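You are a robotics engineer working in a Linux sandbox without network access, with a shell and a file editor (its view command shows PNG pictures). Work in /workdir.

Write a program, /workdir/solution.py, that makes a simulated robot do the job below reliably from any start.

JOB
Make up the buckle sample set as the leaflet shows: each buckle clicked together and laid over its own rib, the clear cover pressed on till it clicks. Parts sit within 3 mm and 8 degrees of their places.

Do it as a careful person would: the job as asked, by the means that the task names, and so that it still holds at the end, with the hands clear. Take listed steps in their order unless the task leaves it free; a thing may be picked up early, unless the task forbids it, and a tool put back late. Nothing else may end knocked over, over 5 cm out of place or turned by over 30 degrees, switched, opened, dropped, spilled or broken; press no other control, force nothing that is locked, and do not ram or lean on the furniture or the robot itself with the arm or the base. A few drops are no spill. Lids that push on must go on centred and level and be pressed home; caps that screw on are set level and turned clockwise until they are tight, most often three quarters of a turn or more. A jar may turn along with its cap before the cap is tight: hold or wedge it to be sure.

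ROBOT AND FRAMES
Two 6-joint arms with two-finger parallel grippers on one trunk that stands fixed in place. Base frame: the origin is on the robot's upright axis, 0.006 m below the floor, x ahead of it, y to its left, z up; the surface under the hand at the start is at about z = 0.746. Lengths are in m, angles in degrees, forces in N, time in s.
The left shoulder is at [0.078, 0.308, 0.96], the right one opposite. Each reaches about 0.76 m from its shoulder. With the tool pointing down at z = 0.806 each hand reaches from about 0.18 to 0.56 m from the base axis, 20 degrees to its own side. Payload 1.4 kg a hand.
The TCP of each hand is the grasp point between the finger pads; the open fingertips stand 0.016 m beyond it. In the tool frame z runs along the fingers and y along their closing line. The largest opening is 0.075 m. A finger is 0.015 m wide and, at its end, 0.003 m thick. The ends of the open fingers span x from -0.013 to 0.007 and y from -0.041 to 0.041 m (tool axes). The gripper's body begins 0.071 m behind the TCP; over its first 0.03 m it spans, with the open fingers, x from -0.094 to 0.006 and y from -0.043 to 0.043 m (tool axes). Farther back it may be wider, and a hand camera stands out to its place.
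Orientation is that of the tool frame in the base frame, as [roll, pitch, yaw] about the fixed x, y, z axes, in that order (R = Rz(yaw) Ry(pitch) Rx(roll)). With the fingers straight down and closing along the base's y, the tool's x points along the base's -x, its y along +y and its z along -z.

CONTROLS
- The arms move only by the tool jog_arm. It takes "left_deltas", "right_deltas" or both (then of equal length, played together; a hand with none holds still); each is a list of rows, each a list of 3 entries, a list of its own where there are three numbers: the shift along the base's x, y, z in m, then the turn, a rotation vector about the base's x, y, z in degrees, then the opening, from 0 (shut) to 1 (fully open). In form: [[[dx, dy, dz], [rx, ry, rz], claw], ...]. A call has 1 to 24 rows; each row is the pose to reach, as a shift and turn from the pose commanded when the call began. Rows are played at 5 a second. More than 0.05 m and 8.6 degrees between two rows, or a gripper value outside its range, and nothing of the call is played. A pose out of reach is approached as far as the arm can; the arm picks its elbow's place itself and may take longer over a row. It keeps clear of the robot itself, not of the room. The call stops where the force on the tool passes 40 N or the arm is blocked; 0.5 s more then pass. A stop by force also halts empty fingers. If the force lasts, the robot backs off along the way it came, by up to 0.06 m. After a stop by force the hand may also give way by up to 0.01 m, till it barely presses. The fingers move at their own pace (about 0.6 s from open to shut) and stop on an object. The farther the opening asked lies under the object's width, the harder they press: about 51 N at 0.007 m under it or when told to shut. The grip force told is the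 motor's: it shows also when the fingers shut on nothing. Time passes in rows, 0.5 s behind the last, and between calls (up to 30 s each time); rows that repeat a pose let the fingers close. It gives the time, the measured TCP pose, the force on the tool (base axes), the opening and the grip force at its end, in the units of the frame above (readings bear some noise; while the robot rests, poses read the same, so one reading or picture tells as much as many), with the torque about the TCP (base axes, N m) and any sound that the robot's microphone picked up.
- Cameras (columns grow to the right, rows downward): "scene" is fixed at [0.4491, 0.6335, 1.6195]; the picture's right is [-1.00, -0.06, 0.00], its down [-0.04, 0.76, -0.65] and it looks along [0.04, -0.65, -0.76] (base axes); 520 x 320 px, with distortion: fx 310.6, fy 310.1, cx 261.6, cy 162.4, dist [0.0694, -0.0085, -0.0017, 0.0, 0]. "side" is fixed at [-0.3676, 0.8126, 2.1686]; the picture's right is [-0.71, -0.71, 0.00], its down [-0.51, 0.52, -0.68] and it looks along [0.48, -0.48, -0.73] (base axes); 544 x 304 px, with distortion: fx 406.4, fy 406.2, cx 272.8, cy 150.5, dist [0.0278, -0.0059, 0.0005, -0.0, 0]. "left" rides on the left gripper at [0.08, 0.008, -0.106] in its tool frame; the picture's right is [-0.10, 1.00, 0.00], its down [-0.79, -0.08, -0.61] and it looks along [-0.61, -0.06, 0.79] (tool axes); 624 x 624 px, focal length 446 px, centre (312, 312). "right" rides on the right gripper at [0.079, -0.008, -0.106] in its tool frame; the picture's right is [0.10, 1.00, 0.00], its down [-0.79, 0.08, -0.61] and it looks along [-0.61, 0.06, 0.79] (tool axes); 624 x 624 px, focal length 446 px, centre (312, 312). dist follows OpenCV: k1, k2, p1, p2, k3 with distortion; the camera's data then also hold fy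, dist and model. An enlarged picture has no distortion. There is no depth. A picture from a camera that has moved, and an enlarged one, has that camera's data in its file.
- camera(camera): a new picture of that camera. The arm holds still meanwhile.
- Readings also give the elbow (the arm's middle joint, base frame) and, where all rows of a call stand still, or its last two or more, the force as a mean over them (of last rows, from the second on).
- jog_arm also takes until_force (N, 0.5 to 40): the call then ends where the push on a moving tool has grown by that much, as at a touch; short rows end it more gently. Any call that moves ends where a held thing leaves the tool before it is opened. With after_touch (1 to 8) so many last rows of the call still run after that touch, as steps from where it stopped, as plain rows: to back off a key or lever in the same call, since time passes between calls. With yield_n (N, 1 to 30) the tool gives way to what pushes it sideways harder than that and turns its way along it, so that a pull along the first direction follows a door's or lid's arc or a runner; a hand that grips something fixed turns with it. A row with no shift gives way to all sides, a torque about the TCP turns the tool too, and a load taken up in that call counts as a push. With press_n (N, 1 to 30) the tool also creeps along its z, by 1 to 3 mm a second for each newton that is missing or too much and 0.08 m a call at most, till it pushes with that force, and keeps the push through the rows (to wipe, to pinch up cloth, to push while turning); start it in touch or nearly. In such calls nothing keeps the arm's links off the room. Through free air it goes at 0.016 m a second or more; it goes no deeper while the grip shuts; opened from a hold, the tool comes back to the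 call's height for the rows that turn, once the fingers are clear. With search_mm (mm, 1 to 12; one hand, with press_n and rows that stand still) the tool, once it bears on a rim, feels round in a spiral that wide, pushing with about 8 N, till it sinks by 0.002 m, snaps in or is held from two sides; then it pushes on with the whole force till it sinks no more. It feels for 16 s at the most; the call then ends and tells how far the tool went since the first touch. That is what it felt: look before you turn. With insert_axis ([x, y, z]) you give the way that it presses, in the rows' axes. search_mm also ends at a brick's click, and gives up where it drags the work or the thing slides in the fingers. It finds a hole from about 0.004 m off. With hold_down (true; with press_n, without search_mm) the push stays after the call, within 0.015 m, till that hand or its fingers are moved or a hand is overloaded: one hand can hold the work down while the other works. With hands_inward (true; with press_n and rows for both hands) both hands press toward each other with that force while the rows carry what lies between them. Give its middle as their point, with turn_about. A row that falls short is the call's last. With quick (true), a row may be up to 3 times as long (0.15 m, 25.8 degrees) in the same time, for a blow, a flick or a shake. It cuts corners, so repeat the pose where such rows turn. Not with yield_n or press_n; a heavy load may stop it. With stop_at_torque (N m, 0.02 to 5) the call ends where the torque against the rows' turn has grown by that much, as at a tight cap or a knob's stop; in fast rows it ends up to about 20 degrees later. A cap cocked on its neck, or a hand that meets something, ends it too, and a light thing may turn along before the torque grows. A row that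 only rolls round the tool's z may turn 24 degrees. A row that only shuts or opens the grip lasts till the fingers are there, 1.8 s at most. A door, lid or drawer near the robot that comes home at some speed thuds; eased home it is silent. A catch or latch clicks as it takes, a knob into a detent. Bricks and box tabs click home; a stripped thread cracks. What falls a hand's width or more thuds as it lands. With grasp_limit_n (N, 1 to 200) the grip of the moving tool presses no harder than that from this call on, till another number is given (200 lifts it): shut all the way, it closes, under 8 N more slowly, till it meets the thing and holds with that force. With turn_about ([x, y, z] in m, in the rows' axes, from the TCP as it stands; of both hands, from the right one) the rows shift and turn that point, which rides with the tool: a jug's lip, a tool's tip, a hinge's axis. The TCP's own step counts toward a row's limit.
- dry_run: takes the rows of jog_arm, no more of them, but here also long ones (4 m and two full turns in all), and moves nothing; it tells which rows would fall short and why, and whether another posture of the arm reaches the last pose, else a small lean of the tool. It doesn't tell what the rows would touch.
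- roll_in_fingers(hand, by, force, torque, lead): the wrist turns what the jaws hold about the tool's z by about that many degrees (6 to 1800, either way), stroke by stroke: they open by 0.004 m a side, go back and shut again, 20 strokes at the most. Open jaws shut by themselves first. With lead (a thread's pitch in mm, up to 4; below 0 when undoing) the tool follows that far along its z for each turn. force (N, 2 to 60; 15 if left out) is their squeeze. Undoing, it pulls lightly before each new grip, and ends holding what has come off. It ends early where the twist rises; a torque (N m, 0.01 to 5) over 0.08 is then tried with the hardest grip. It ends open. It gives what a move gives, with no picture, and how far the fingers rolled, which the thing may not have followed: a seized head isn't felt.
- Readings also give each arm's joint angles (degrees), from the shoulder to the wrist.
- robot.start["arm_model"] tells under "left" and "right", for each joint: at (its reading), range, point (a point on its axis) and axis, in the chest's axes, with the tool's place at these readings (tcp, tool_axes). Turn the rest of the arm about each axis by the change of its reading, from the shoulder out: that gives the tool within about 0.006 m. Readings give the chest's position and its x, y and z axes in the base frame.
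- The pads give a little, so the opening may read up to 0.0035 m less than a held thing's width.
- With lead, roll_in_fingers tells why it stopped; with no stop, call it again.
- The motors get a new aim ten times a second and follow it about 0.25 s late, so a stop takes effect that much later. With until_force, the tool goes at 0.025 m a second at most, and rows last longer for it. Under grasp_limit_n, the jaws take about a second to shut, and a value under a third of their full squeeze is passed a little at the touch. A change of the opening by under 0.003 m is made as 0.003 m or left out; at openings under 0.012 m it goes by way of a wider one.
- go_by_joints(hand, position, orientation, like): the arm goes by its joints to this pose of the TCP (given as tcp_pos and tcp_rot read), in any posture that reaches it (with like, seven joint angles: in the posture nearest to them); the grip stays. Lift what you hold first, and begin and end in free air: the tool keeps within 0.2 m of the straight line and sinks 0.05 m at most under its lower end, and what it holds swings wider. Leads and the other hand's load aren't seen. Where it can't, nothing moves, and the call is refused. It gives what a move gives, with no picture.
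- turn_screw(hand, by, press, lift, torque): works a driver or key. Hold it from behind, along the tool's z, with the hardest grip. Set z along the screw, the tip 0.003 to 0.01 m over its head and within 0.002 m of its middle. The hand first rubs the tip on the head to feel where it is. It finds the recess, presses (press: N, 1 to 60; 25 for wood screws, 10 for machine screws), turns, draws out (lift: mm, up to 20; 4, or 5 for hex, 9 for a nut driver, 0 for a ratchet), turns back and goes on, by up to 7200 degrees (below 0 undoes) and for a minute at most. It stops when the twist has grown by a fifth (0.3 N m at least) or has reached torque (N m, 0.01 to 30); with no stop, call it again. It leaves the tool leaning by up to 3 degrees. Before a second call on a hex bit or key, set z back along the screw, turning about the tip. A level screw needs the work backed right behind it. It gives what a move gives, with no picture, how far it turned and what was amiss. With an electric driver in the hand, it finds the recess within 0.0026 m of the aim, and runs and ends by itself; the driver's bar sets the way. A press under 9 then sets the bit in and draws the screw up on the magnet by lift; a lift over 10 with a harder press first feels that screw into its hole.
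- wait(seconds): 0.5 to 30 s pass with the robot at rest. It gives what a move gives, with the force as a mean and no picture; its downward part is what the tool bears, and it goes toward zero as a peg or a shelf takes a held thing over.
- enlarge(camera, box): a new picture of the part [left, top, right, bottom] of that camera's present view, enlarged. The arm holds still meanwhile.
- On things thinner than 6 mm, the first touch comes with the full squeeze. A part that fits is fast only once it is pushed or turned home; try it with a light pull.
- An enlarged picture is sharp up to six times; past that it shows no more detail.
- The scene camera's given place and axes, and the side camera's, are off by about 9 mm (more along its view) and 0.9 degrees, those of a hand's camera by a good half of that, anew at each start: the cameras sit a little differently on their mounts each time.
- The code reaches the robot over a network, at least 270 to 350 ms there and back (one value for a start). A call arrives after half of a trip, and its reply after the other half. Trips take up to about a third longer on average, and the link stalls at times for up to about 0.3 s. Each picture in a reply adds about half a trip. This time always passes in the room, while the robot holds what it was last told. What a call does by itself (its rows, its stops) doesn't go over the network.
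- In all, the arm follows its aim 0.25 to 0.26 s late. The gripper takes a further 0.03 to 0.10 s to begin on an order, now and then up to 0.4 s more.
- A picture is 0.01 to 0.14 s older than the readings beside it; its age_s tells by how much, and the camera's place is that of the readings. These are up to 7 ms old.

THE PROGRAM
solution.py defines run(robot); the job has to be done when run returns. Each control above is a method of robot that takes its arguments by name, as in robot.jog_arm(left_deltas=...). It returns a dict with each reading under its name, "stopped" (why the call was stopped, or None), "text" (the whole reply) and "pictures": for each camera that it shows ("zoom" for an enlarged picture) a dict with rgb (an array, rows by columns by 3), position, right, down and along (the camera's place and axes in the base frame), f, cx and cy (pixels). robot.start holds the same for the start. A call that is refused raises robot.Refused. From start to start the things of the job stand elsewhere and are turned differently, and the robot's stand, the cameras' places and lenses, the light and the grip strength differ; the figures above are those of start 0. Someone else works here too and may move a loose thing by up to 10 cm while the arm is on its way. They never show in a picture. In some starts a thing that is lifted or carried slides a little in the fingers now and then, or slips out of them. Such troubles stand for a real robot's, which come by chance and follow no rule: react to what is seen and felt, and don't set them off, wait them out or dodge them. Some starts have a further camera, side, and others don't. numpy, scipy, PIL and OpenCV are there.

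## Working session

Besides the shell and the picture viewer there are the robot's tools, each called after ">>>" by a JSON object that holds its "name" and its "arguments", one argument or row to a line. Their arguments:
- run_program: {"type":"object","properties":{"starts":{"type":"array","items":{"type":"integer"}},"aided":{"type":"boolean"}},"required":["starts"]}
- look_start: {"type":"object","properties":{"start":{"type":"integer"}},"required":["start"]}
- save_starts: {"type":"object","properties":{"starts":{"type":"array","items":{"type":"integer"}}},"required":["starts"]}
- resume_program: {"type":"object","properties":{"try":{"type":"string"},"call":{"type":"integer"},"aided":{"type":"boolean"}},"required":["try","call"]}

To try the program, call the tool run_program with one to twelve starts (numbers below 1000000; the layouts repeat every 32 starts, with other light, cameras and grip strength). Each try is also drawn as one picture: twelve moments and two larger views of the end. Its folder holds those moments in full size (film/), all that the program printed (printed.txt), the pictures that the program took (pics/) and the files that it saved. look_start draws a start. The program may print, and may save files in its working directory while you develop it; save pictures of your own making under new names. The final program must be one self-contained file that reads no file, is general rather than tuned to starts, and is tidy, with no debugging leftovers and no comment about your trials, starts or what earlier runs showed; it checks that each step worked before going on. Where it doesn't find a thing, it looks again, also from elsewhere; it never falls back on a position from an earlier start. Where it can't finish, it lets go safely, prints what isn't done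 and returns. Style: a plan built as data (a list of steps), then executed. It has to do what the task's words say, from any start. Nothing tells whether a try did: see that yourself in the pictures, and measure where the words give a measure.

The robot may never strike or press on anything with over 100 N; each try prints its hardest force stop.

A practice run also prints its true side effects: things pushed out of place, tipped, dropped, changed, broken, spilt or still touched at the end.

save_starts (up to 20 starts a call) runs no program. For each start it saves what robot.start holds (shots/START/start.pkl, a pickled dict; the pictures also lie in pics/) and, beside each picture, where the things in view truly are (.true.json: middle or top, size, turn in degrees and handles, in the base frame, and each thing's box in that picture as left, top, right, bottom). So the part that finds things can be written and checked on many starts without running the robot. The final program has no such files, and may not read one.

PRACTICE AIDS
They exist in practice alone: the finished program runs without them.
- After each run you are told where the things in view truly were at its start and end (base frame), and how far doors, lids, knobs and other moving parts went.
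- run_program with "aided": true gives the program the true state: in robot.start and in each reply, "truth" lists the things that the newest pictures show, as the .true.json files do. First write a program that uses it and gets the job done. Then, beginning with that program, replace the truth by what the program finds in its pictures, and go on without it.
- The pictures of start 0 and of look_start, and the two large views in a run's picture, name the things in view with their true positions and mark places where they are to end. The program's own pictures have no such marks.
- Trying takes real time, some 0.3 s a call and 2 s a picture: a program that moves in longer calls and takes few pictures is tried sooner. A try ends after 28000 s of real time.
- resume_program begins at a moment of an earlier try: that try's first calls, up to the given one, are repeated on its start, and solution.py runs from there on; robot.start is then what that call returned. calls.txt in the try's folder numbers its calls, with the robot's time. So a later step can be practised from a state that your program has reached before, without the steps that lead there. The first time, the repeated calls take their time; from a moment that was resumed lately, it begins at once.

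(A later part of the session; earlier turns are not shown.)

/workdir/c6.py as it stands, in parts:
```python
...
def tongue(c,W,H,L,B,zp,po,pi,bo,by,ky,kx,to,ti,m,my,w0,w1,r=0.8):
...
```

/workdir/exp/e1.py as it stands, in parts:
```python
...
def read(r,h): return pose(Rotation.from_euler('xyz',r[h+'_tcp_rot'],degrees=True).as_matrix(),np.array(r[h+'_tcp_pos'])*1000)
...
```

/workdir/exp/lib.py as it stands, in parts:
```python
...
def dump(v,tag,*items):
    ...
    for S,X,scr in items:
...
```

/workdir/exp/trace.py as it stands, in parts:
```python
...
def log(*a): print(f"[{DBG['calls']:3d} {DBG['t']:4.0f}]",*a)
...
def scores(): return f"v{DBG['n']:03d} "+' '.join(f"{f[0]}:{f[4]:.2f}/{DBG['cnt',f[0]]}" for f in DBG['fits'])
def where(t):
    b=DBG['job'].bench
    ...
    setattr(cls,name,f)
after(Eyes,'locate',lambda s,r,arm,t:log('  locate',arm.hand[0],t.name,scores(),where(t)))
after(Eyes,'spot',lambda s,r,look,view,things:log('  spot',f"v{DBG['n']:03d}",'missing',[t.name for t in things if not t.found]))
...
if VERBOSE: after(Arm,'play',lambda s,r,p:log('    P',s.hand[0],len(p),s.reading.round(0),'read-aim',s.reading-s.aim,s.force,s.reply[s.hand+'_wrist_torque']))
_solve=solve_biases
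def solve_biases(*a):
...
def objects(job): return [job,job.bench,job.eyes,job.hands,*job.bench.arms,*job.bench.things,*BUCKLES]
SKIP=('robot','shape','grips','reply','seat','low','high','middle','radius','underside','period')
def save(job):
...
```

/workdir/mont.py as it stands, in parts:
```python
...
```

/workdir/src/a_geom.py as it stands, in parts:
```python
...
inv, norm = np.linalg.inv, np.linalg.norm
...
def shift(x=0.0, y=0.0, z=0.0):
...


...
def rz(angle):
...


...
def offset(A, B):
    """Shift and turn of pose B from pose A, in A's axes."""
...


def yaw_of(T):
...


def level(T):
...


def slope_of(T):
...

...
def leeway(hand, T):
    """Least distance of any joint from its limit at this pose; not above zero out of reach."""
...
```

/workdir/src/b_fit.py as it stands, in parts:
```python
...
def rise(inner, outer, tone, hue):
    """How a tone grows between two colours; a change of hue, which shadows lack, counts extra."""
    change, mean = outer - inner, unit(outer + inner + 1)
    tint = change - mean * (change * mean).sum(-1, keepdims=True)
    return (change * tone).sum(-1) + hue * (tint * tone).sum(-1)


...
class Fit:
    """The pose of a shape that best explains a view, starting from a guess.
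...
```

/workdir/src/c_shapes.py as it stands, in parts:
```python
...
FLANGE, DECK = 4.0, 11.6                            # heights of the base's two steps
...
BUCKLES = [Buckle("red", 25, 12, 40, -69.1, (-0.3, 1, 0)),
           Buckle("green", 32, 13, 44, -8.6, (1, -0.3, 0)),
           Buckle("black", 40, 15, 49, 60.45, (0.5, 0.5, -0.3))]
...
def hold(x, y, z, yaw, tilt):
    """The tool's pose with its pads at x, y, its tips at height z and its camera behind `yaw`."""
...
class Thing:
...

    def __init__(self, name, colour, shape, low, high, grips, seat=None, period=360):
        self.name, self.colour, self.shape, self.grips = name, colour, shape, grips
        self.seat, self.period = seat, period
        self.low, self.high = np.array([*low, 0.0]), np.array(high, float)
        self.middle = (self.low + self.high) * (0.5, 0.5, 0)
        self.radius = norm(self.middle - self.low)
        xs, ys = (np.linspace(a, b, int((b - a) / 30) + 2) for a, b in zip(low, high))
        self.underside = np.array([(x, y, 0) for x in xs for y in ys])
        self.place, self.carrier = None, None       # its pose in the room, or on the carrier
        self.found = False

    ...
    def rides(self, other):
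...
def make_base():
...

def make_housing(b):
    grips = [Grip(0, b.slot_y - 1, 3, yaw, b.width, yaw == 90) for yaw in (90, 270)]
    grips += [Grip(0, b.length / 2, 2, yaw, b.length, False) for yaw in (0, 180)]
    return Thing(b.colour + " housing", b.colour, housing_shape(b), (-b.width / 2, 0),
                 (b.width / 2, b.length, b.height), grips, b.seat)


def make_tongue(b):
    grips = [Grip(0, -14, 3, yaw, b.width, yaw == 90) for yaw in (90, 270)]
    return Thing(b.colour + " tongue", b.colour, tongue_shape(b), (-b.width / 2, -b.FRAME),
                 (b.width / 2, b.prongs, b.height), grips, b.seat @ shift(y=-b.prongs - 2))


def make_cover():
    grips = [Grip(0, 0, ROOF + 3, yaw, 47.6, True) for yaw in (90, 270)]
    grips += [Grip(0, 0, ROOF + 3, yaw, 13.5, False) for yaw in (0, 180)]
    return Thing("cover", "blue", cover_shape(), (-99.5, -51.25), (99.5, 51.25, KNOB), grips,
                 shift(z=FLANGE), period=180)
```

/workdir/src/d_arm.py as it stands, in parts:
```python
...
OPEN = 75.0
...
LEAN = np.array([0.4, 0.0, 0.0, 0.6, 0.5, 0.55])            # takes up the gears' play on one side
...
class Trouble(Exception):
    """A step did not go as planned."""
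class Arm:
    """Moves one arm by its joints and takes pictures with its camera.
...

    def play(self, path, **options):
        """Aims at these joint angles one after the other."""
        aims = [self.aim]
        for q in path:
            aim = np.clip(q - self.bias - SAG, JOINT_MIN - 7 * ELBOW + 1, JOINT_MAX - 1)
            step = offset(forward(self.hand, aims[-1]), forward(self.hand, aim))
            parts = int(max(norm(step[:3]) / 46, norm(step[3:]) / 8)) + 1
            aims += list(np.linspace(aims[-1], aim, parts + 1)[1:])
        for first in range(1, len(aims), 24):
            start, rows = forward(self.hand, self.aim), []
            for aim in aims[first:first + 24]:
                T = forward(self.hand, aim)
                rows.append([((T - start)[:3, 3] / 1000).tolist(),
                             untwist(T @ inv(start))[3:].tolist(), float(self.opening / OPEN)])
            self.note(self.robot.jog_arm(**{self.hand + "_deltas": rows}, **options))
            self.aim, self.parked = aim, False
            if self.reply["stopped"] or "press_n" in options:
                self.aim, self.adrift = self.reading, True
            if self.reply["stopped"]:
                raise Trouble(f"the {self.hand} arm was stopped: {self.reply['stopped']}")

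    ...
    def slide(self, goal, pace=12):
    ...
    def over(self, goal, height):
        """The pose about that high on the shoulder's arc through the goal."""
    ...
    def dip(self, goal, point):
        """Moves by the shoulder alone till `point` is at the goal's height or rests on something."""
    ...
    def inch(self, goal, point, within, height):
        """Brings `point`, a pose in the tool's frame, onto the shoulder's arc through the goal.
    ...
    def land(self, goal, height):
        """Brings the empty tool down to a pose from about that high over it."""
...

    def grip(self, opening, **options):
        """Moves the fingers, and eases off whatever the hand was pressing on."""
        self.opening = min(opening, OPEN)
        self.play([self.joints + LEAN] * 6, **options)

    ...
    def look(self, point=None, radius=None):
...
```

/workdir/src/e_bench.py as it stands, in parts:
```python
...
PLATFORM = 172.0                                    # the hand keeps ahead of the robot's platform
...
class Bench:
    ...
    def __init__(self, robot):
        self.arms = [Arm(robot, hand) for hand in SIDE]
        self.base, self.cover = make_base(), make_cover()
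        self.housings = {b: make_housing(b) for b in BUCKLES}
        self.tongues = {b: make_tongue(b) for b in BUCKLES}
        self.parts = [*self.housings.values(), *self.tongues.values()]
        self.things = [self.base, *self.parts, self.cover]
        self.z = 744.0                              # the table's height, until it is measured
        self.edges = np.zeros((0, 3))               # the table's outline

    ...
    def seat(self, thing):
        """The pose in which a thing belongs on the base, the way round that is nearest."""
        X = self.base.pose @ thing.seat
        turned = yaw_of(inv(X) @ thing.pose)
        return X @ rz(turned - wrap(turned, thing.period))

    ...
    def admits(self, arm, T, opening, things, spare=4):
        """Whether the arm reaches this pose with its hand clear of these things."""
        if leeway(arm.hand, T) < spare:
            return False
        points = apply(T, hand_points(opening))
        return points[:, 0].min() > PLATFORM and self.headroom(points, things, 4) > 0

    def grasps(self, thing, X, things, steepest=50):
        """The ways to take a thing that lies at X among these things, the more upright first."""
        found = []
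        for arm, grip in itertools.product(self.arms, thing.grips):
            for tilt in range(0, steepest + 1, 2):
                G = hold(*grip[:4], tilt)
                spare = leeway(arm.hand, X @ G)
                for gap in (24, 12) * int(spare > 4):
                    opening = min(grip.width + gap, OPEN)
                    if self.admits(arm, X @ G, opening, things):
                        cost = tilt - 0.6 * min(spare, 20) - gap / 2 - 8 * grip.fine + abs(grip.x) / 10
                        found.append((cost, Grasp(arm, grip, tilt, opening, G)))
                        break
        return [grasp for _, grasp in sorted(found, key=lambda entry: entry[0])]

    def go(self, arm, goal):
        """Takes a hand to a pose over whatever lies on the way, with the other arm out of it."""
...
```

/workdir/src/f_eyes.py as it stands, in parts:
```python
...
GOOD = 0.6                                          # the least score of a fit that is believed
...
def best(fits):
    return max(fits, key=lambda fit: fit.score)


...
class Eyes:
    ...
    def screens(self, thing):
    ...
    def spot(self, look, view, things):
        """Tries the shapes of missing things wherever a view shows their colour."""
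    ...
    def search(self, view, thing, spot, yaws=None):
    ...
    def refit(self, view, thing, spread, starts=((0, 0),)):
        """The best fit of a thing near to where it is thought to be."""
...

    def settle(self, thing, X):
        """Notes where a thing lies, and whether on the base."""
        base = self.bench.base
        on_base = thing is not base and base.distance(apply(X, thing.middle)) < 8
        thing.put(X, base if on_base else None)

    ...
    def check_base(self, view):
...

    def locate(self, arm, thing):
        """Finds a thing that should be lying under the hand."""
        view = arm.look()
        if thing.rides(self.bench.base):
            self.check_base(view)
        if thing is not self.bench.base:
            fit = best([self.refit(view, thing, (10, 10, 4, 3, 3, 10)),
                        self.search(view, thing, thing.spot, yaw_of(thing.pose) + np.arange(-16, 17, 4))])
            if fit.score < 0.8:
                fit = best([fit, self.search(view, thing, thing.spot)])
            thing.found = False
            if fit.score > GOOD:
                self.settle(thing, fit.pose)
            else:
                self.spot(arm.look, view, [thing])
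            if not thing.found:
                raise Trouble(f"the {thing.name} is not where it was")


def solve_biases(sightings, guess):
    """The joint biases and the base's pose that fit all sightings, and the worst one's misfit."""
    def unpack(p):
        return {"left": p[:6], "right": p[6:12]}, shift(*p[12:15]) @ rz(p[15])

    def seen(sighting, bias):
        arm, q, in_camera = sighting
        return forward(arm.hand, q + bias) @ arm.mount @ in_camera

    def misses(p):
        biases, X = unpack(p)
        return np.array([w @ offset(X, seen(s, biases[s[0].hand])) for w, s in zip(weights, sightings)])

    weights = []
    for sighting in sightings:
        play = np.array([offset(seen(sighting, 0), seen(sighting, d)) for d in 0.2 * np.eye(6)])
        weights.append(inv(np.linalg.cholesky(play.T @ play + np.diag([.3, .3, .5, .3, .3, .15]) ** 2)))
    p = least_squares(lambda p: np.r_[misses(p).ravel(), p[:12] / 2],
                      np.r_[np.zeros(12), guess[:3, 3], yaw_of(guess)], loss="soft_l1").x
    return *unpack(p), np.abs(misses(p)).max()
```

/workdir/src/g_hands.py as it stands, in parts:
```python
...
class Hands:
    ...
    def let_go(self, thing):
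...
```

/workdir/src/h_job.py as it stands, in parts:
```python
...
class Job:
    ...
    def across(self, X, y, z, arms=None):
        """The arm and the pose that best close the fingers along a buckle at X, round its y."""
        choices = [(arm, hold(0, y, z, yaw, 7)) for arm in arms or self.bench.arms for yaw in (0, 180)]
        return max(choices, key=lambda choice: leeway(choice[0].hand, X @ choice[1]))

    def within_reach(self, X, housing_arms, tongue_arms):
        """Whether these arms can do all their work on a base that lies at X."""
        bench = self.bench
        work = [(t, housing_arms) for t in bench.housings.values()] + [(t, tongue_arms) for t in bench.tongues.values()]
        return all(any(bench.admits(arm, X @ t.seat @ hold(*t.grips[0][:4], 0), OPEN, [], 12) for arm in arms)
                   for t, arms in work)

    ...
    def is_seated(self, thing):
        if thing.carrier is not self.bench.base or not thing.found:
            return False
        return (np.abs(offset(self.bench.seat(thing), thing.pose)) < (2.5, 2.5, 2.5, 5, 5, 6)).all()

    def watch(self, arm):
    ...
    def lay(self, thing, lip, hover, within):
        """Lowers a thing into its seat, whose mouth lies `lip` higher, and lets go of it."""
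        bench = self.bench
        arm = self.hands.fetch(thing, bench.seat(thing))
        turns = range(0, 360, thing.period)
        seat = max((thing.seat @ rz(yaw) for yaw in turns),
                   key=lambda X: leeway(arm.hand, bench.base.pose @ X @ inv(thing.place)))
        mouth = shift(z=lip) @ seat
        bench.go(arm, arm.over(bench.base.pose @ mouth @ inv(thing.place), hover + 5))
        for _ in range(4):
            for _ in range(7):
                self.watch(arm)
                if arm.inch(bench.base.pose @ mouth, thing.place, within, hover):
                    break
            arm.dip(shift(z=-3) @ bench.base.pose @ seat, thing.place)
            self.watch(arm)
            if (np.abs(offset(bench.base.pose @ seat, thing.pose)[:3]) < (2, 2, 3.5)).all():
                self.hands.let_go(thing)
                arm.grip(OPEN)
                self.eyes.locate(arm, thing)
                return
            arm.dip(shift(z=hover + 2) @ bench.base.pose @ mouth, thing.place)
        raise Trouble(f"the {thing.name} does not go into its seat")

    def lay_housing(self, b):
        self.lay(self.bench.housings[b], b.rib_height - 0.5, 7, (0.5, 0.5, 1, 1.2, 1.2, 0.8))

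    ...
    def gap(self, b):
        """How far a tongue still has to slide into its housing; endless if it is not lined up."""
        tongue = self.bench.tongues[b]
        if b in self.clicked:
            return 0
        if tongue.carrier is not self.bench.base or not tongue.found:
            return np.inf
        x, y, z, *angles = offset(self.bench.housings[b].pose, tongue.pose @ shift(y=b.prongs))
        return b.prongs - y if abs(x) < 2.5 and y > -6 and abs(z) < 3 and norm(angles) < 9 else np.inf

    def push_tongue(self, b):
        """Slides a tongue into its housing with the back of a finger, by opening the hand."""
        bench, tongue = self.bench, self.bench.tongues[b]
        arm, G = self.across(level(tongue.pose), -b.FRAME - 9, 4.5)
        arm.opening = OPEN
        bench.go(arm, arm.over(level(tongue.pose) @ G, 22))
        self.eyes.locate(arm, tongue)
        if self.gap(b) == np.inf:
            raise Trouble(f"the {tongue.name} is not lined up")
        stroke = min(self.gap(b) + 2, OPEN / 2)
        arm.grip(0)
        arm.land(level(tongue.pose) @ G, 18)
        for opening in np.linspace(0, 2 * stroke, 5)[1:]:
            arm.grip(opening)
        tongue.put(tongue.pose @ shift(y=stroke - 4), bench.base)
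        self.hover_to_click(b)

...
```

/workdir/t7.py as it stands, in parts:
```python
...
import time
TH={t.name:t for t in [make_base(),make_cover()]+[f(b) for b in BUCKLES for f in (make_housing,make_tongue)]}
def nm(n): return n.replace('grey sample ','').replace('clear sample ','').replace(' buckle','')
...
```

View /workdir/pics/m.png

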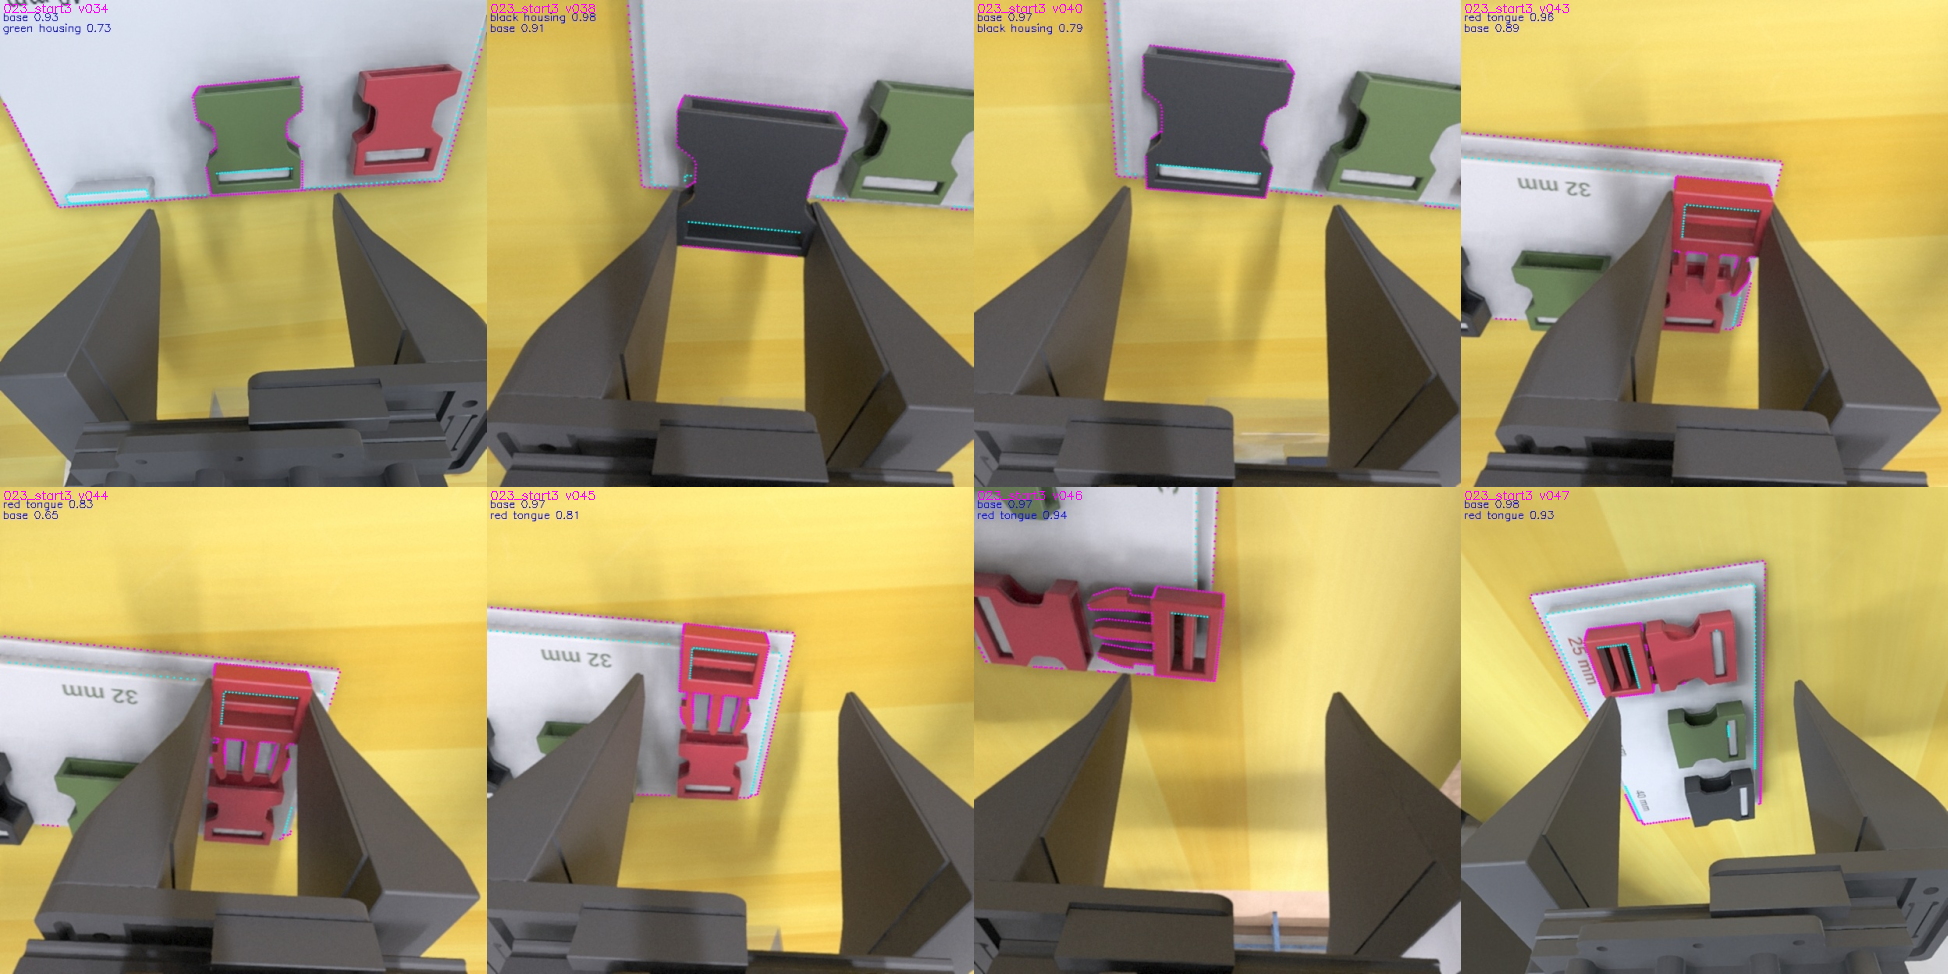

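```bash
cd /workdir && cat > ed.py <<'E'
def sub(f,*pairs):
    f='/workdir/'+f; s=open(f).read()
    for a,b in zip(pairs[::2],pairs[1::2]):
        if isinstance(a,tuple):
            i=s.index(a[0]); j=s.index(a[1],i+1) if a[1] else len(s); s=s[:i]+b+s[j:]
        else:
            assert s.count(a)==1,(f,a,s.count(a)); s=s.replace(a,b)
    open(f,'w').write(s)
E
python3 - <<'E'
from ed import sub
sub('src/b_fit.py',"hue * (tint * tone).sum(-1)","hue * np.maximum((tint * tone).sum(-1), 0)")
sub('src/c_shapes.py',
"grips, seat=None, period=360):","grips, host=None, seat=None, period=360):",
"        self.seat, self.period = seat, period\n","        self.host, self.seat, self.period = host, seat, period      # `seat`: its pose on the host\n",
"def make_housing(b):","def make_housing(b, base):","grips, b.seat)","grips, base, b.seat)",
"def make_tongue(b):","def make_tongue(b, housing):","grips, b.seat @ shift(y=-b.prongs - 2))","grips, housing, shift(y=-b.prongs - 2))",
"def make_cover():","def make_cover(base):","shift(z=FLANGE), period=180)","base, shift(z=FLANGE), period=180)")
sub('src/e_bench.py',
("        self.base, self.cover = make_base()","        self.parts ="),'''        self.base = make_base()
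        self.cover = make_cover(self.base)
        self.housings = {b: make_housing(b, self.base) for b in BUCKLES}
        self.tongues = {b: make_tongue(b, self.housings[b]) for b in BUCKLES}
''',
"belongs on the base, the way","belongs on its host, the way","X = self.base.pose @ thing.seat","X = thing.host.pose @ thing.seat",
"        return points[:, 0].min() > PLATFORM","        points[:, 2] = np.maximum(points[:, 2], self.z + 1)\n        return points[:, 0].min() > PLATFORM",
"cost = tilt - 0.6 * min(spare, 20) - gap / 2 - 8 * grip.fine + abs(grip.x) / 10","cost = tilt + abs(grip.x) / 10 + 4 * arm.parked\n                        cost -= 0.6 * min(spare, 20) + gap / 2 + 8 * grip.fine")
sub('src/f_eyes.py',
"    def settle(self",'''    def rested(self, view, thing, X):
        """The pose refined for a thing that lies flat on the table or the deck, if it does."""
        base = self.bench.base
        for support, give in ((shift(z=self.bench.z), 1.0), (base.pose @ shift(z=DECK), 0.1)):
            local = inv(support) @ X
            if slope_of(local) < 6 and abs(local[2, 3]) < 4 and thing in self.bench.parts:
                flat = support @ level(shift(z=-local[2, 3]) @ local)
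                return Fit(view, thing.shape, X, (10, 10, give, give, give, 10), (1.5, 1, 1),
                           self.screens(thing), flat).pose
        return X

    def settle(self''',
("    def locate(self","\n\ndef solve_biases"),'''    def locate(self, arm, *things):
        """Finds things that should be lying under the hand."""
        base, view = self.bench.base, arm.look()
        if things[0].rides(base):
            self.check_base(view)
        for thing in (thing for thing in things if thing is not base):
            fit = self.refit(view, thing, (10, 10, 4, 3, 3, 10))
            for yaws in (yaw_of(thing.pose) + np.arange(-16, 17, 4), None):
                if fit.score < 0.8:
                    fit = best([fit, self.search(view, thing, thing.spot, yaws)])
            thing.found = False
            if fit.score > GOOD:
                self.settle(thing, self.rested(view, thing, fit.pose))
            else:
                self.spot(arm.look, view, [thing])
            if not thing.found:
                raise Trouble(f"the {thing.name} is not where it was")
''',
"    return max(fits, key=lambda fit: fit.score)","    return max(fits, key=lambda fit: fit.score * fit.count / (fit.count + 25))")
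sub('src/h_job.py',
"        return max(choices, key=lambda choice: leeway(choice[0].hand, X @ choice[1]))","        return max(choices, key=lambda c: min(leeway(c[0].hand, X @ c[1]), 20) - 10 * c[0].parked)",
"X @ t.seat @ hold(*t.grips[0][:4], 0)","X @ b.seat @ hold(0, y, 3, 90, 0)",
("        work = [(t, housing_arms)","        return all(any"),"",
"for t, arms in work)","for b in BUCKLES for y, arms in ((b.slot_y, housing_arms), (-b.prongs - 16, tongue_arms)))",
"(2.5, 2.5, 2.5, 5, 5, 6)","(3.5, 3.5, 4, 6, 6, 8)",
("        turns = range(0, 360","    def lay_housing"),'''        host = thing.host
        seat = max((thing.seat @ rz(yaw) for yaw in range(0, 360, thing.period)),
                   key=lambda X: leeway(arm.hand, host.pose @ X @ inv(thing.place)))
        mouth = shift(z=lip) @ seat
        bench.go(arm, arm.over(host.pose @ mouth @ inv(thing.place), hover + 5))
        for _ in range(3):
            for _ in range(6):
                self.watch(arm)
                if arm.inch(host.pose @ mouth, thing.place, within, hover):
                    break
            arm.dip(shift(z=-2) @ host.pose @ seat, thing.place)
            self.watch(arm)
            if (np.abs(offset(host.pose @ seat, thing.pose)[:3]) < (2, 2, 3.5)).all():
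                self.hands.let_go(thing)
                arm.grip(OPEN)
                self.eyes.locate(arm, thing)
                return
            arm.dip(shift(z=hover + 2) @ host.pose @ mouth, thing.place)
        raise Trouble(f"the {thing.name} does not go into its seat")

''',
"        return b.prongs - y if abs(x) < 2.5 and y > -6 and abs(z) < 3 and norm(angles) < 9 else np.inf",
"        slack = 2.5 if y > 4 else 1                 # once inside, the housing guides it\n        lined_up = -6 < y < b.prongs + 5 and max(abs(x) / 2.5, abs(z) / 3, norm(angles) / 9) < slack\n        return b.prongs - y if lined_up else np.inf",
"""arm.over(level(tongue.pose) @ G, 22))
        self.eyes.locate(arm, tongue)""","""arm.over(level(tongue.pose) @ shift(y=45) @ G, 35))
        self.eyes.locate(arm, tongue.host, tongue)""",
"""        arm.grip(0)
        arm.land(level(tongue.pose) @ G, 18)
        for opening in np.linspace(0, 2 * stroke, 5)[1:]:
            arm.grip(opening)
""","""        arm.opening = 0
        arm.slide(arm.over(level(tongue.pose) @ G, 22))
        arm.land(level(tongue.pose) @ G, 20)
        arm.grip(2 * stroke, rows=12)
""",
"""        self.eyes.locate(arm, tongue)
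        return arm""","""        self.eyes.locate(arm, housing, tongue)
        return arm""")
sub('src/d_arm.py',
'''    def play(self, path, **options):
        """Aims at these joint angles one after the other."""''','''    def play(self, path, first_opening=None, **options):
        """Aims at these joint angles in turn; from `first_opening`, the fingers move by degrees."""''',
'''        for first in range(1, len(aims), 24):''','''        openings = iter(np.linspace(first_opening or self.opening, self.opening, len(aims) - 1) / OPEN)
        for first in range(1, len(aims), 24):''',
"float(self.opening / OPEN)","float(next(openings))",
"def grip(self, opening, **options):","def grip(self, opening, rows=0):",
"        self.play([self.joints + LEAN] * 6, **options)","        self.play([self.joints + LEAN] * (rows or 5), rows and self.width + 6)")
sub('exp/trace.py',"lambda s,r,arm,t:log('  locate',arm.hand[0],t.name,scores(),where(t))","lambda s,r,arm,*t:log('  locate',arm.hand[0],scores(),where(t[-1]))",
"'reply','seat',","'reply','seat','host',",
"_solve=solve_biases","""_follow=Arm.follow
def follow(s,path):
    q0=s.joints; _follow(s,path); pickle.dump((s.hand,sys._getframe(1).f_code.co_name,q0,np.array(path),s.joints,s.reading-s.aim,s.force,s.reply[s.hand+'_wrist_torque']),open('moves.pkl','ab'))
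Arm.follow=follow
_solve=solve_biases""")
sub('t7.py',"[make_base(),make_cover()]+[f(b) for","[make_base(),make_cover(None)]+[f(b,None) for")
E
./st.sh runs/023_start3/state_157.pkl; ./mk.sh exp/state.py exp/o.py exp/trace.py; sed -n 157p runs/023_start3/calls.txt
```

```text
157 376.3 s camera
```

>>> {"name": "resume_program", "arguments": {
  "try": "023_start3",
  "call": 157
}}

```text
start 3: the program ran to its end; ended at 815 s after 203 calls; force stops 0; side effects: none; picture: runs/024_start3/film.png
truly, at the start (base frame, m): grey sample base middle [0.377, -0.016, 0.753], turned -72.0 degrees; red buckle housing middle [0.519, 0.075, 0.746], turned -77.0 degrees; green buckle housing middle [0.459, 0.184, 0.747], turned -124.0 degrees; black buckle housing middle [0.668, 0.236, 0.748], turned -76.0 degrees; red buckle tongue middle [0.454, -0.382, 0.746], turned -84.0 degrees; green buckle tongue middle [0.401, -0.271, 0.747], turned -98.0 degrees; black buckle tongue middle [0.654, -0.427, 0.748], turned -98.0 degrees; clear sample cover middle [0.66, 0.012, 0.764], turned -100.0 degrees
truly, at the end (base frame, m): grey sample base middle [0.345, 0.024, 0.753], turned -103.0 degrees; red buckle housing middle [0.376, 0.088, 0.758], turned -104.0 degrees; green buckle housing middle [0.364, 0.029, 0.759], turned -104.0 degrees; black buckle housing middle [0.351, -0.04, 0.76], turned -102.0 degrees; red buckle tongue middle [0.355, 0.093, 0.758], turned -104.0 degrees; green buckle tongue middle [0.437, -0.025, 0.747], turned -103.0 degrees; black buckle tongue middle [0.654, -0.427, 0.748], turned -98.0 degrees; clear sample cover middle [0.66, 0.012, 0.764], turned -100.0 degrees; leaflet middle [0.832, -0.122, 0.873], turned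 -97.0 degrees
103.5    0.6]
[319  725]   watch v099 green tongue:0.86/138 base:0.79/270 seat[ 3.57  4.35  8.75  1.74  0.29 -0.05] B [ 338.    22.6   -0.7 -103.6    0.6]
line up the green tongue: the green tongue does not go into its seat
[321  730]    grip 40.3
[325  742] STEP line up the green tongue cpu 39
[325  742]   choose green tongue ('left', 'yaw', 90, 'x', 0, 'tilt', 0, 65, None)
[327  744]   locate l v100 green tongue:0.80/271 [ 349.6  181.1   -1.1 -105.     0.1]
[329  751]   land [-2.93  2.58 -0.3 ] [-0.06  0.59 -0.33] F [-0.5 -0.2 -0.2]
[330  753]    grip 40.0
[330  753]   take width 40.0 41
[332  757]   watch v101 green tongue:0.96/113 base:0.76/268 seat[ 3.41  4.07 13.27  2.36 -0.22  0.5 ] B [ 338.3   22.2   -0.3 -103.5    0.6]
[335  763]   watch v102 green tongue:0.99/92 base:0.78/276 seat[ 4.21  7.64 12.85  3.16 -0.17  0.02] B [ 338.3   22.2    0.1 -103.5    0.6]
[337  766]   watch v103 green tongue:0.98/92 base:0.77/271 seat[ 4.34  6.08 13.16  2.9  -0.12  0.21] B [ 338.4   22.4   -0.1 -103.5    0.6]
[339  770]   watch v104 green tongue:0.95/96 base:0.79/274 seat[ 4.77  7.25 12.99  3.02 -0.1  -0.34] B [ 338.1   22.5   -0.  -103.5    0.7]
[341  774]   watch v105 green tongue:0.87/124 base:0.78/269 seat[ 3.69  5.07  8.7   2.3   0.18 -0.38] B [ 338.1   22.6   -0.7 -103.6    0.8]
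[343  777]   watch v106 green tongue:0.89/122 base:0.78/268 seat[ 3.73  5.11  8.7   2.28  0.23 -0.3 ] B [ 338.4   22.9   -0.2 -103.6    0.9]
[346  783]   watch v107 green tongue:0.85/121 base:0.77/268 seat[ 3.86  5.09  9.08  1.76 -0.38 -0.3 ] B [ 339.1   23.6   -0.2 -103.6    0.9]
[348  786]   watch v108 green tongue:0.84/122 base:0.78/269 seat[ 3.23  5.36  9.1   1.85 -0.16 -0.3 ] B [ 339.    23.5   -0.1 -103.7    0.9]
[350  790]   watch v109 green tongue:0.84/122 base:0.78/269 seat[ 3.26  5.32  9.12  1.77 -0.24 -0.31] B [ 339.    23.7   -0.7 -103.7    0.9]
[352  793]   watch v110 green tongue:0.86/118 base:0.78/269 seat[ 3.2   5.29  9.15  1.83 -0.3  -0.25] B [ 339.3   23.5   -0.1 -103.7    1. ]
[354  797]   watch v111 green tongue:0.92/73 base:0.73/288 seat[ 3.94 12.17  5.84 -5.08 -0.22  0.07] B [ 339.1   23.6   -0.8 -103.7    0.9]
line up the green tongue: the green tongue does not go into its seat
[356  802]    grip 40.0
Not done: line up the green tongue; push the green tongue in; click the green buckle shut; line up the black tongue; push the black tongue in; click the black buckle shut; lay the cover on; press the cover home; take the hands away
[360  815] END real 586 cpu 46
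```

```bash
cd /workdir && head -42 runs/024_start3/printed.txt | cut -c1-140; python3 mont.py 4 0.7 runs/024_start3/v0{48,50,51,52,53,54,55,56}.jpg
```

```text
[157    0] STEP click the red buckle shut cpu 1
[159  379]   locate l v048 base:0.99/337 red housing:0.97/121 red tongue:0.99/116 seat[ 0.18 23.91  0.    0.   -0.   -1.66]
[165  393]   land [-0.41  1.21  3.01] [-0.17  0.2   0.03] F [ 1.2 -1.8  4.1]
[166  394]    < jog_arm ['heard: snap']
[166  394]    grip 45.9
[168  399] STEP line up the green tongue cpu 1
[168  399]   choose green tongue ('right', 'yaw', 90, 'x', 0, 'tilt', 0, 65, None)
[172  411]   locate r v049 green tongue:0.84/273 [ 392.5 -275.1   -0.9  -98.9    0.2]
[175  420]   land [ 0.47 -0.04  0.44] [ 0.19 -0.51 -0.29] F [ 0.  -0.9 -0.4]
[176  422]    grip 40.3
[176  422]   take width 40.3 41
[178  428]   watch v050 green tongue:0.82/146 base:0.76/211 seat[-4.91  3.09 13.02  0.35  0.65 -1.41] B [ 334.9   20.2    0.2 -102.9    0.2]
[180  432]   watch v051 green tongue:0.82/140 base:0.83/183 seat[-6.26  3.4  13.09  0.39  1.11 -0.86] B [ 335.1   20.4    0.6 -103.     0.2]
[182  436]   watch v052 green tongue:0.79/179 base:0.74/141 seat[  0.06 -11.2   -0.12   0.48  -1.66  -1.08] B [ 346.1   17.4    0.4 -103.1  
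[184  440]   watch v053 green tongue:0.69/195 base:0.72/167 seat[-3.94 -9.33  6.99  0.77 -0.92 -1.17] B [ 345.8   17.4    0.3 -103.     0.7]
[187  446]   watch v054 green tongue:0.74/104 base:0.95/194 seat[-6.51 18.46  8.89 -6.5   1.14  0.05] B [ 334.7   19.7    0.8 -102.9    0.9]
[190  452]   watch v055 green tongue:0.93/89 base:0.66/176 seat[-4.88  3.62 10.44 -0.05  2.22  0.58] B [ 334.5   20.4    0.2 -103.2    0.2]
[192  455]   watch v056 green tongue:0.92/92 base:0.66/174 seat[-5.37  2.89 10.23 -0.38  2.79  0.76] B [ 334.5   20.4    0.3 -103.3    0.2]
[194  459]   watch v057 green tongue:0.85/181 base:0.84/153 seat[ 1.18 -5.61  0.48  7.04  0.62 -0.59] B [ 335.    20.3    0.5 -102.7    0.2]
[196  463]   watch v058 green tongue:0.87/156 base:0.82/155 seat[-2.21 -4.2   7.27  7.03  1.28 -0.71] B [ 335.7   20.7    0.9 -102.7    0.5]
[199  469]   watch v059 green tongue:0.82/96 base:0.73/195 seat[-6.29  8.35  8.52 -6.45  1.66  0.3 ] B [ 335.1   20.2    0.7 -102.8    0.4]
[202  475]   watch v060 green tongue:0.86/97 base:0.73/176 seat[-5.22  2.81  9.84 -0.28  1.55 -0.09] B [ 335.3   20.5    0.7 -102.6    0.6]
[204  478]   watch v061 green tongue:0.85/182 base:0.81/156 seat[ 1.37 -5.08  0.34  7.38 -0.24 -0.54] B [ 335.    20.3    0.7 -102.6    0.5]
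line up the green tongue: the green tongue does not go into its seat
[206  484]    grip 40.3
[210  496] STEP line up the green tongue cpu 11
[210  496]   choose green tongue ('right', 'yaw', 90, 'x', 0, 'tilt', 0, 65, None)
[212  499]   locate r v062 green tongue:0.88/271 [ 436.9    2.5   -0.5 -101.6    0.2]
[214  505]   land [-1.22 -1.07  0.99] [0.09 0.38 0.19] F [ 0.5 -0.5  0.6]
[215  507]    grip 40.0
[215  507]   take width 40.0 41
[217  511]   watch v063 green tongue:0.76/95 base:0.81/192 seat[-4.17  1.23 11.17  2.11  0.48 -0.29] B [ 335.    20.1    0.7 -102.7    0.6]
[220  517]   watch v064 green tongue:0.93/88 base:0.74/201 seat[-7.9   7.44  9.34 -7.19  1.87  0.9 ] B [ 335.2   19.9    0.9 -102.7    0.7]
[223  523]   watch v065 green tongue:0.95/85 base:0.71/185 seat[-5.86  3.43 11.58 -0.01  1.53 -0.08] B [ 334.3   20.2    0.6 -102.7    1. ]
[225  526]   watch v066 green tongue:0.94/87 base:0.77/194 seat[-6.4   1.55 11.34 -0.54  2.02 -0.36] B [ 335.2   20.1    0.6 -102.2    0.9]
[227  529]   watch v067 green tongue:0.93/86 base:0.75/186 seat[-5.55  2.76 11.4  -0.21  2.2  -0.23] B [ 335.3   20.6    1.1 -102.4    0.8]
[229  532]   watch v068 green tongue:0.82/173 base:0.82/165 seat[ 1.59 -5.5   1.74  7.95 -0.08 -1.03] B [ 335.1   20.4    0.8 -102.4    0.6]
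[231  536]   watch v069 green tongue:0.82/142 base:0.81/167 seat[-1.49 -4.51  9.05  7.95  0.42 -0.92] B [ 335.2   20.4    0.9 -102.4    0.6]
[234  542]   watch v070 green tongue:0.76/102 base:0.80/185 seat[-6.48  7.58  8.07 -6.36  1.78  0.47] B [ 335.1   20.3    0.6 -102.7    0.6]
[237  548]   watch v071 green tongue:0.94/87 base:0.71/180 seat[-7.1   3.81 11.29  0.33  1.92  0.53] B [ 334.5   19.9    0.6 -102.9    0.9]
[240  555]   watch v072 green tongue:0.95/86 base:0.71/182 seat[-5.99  2.81 11.11  0.01  1.78  0.28] B [ 334.4   20.4    0.7 -102.7    1.1]
[242  558]   watch v073 green tongue:0.81/173 base:0.81/161 seat[ 1.55 -5.84  0.49  8.3  -0.34 -0.86] B [ 335.    20.3    0.7 -102.3    0.7]
```

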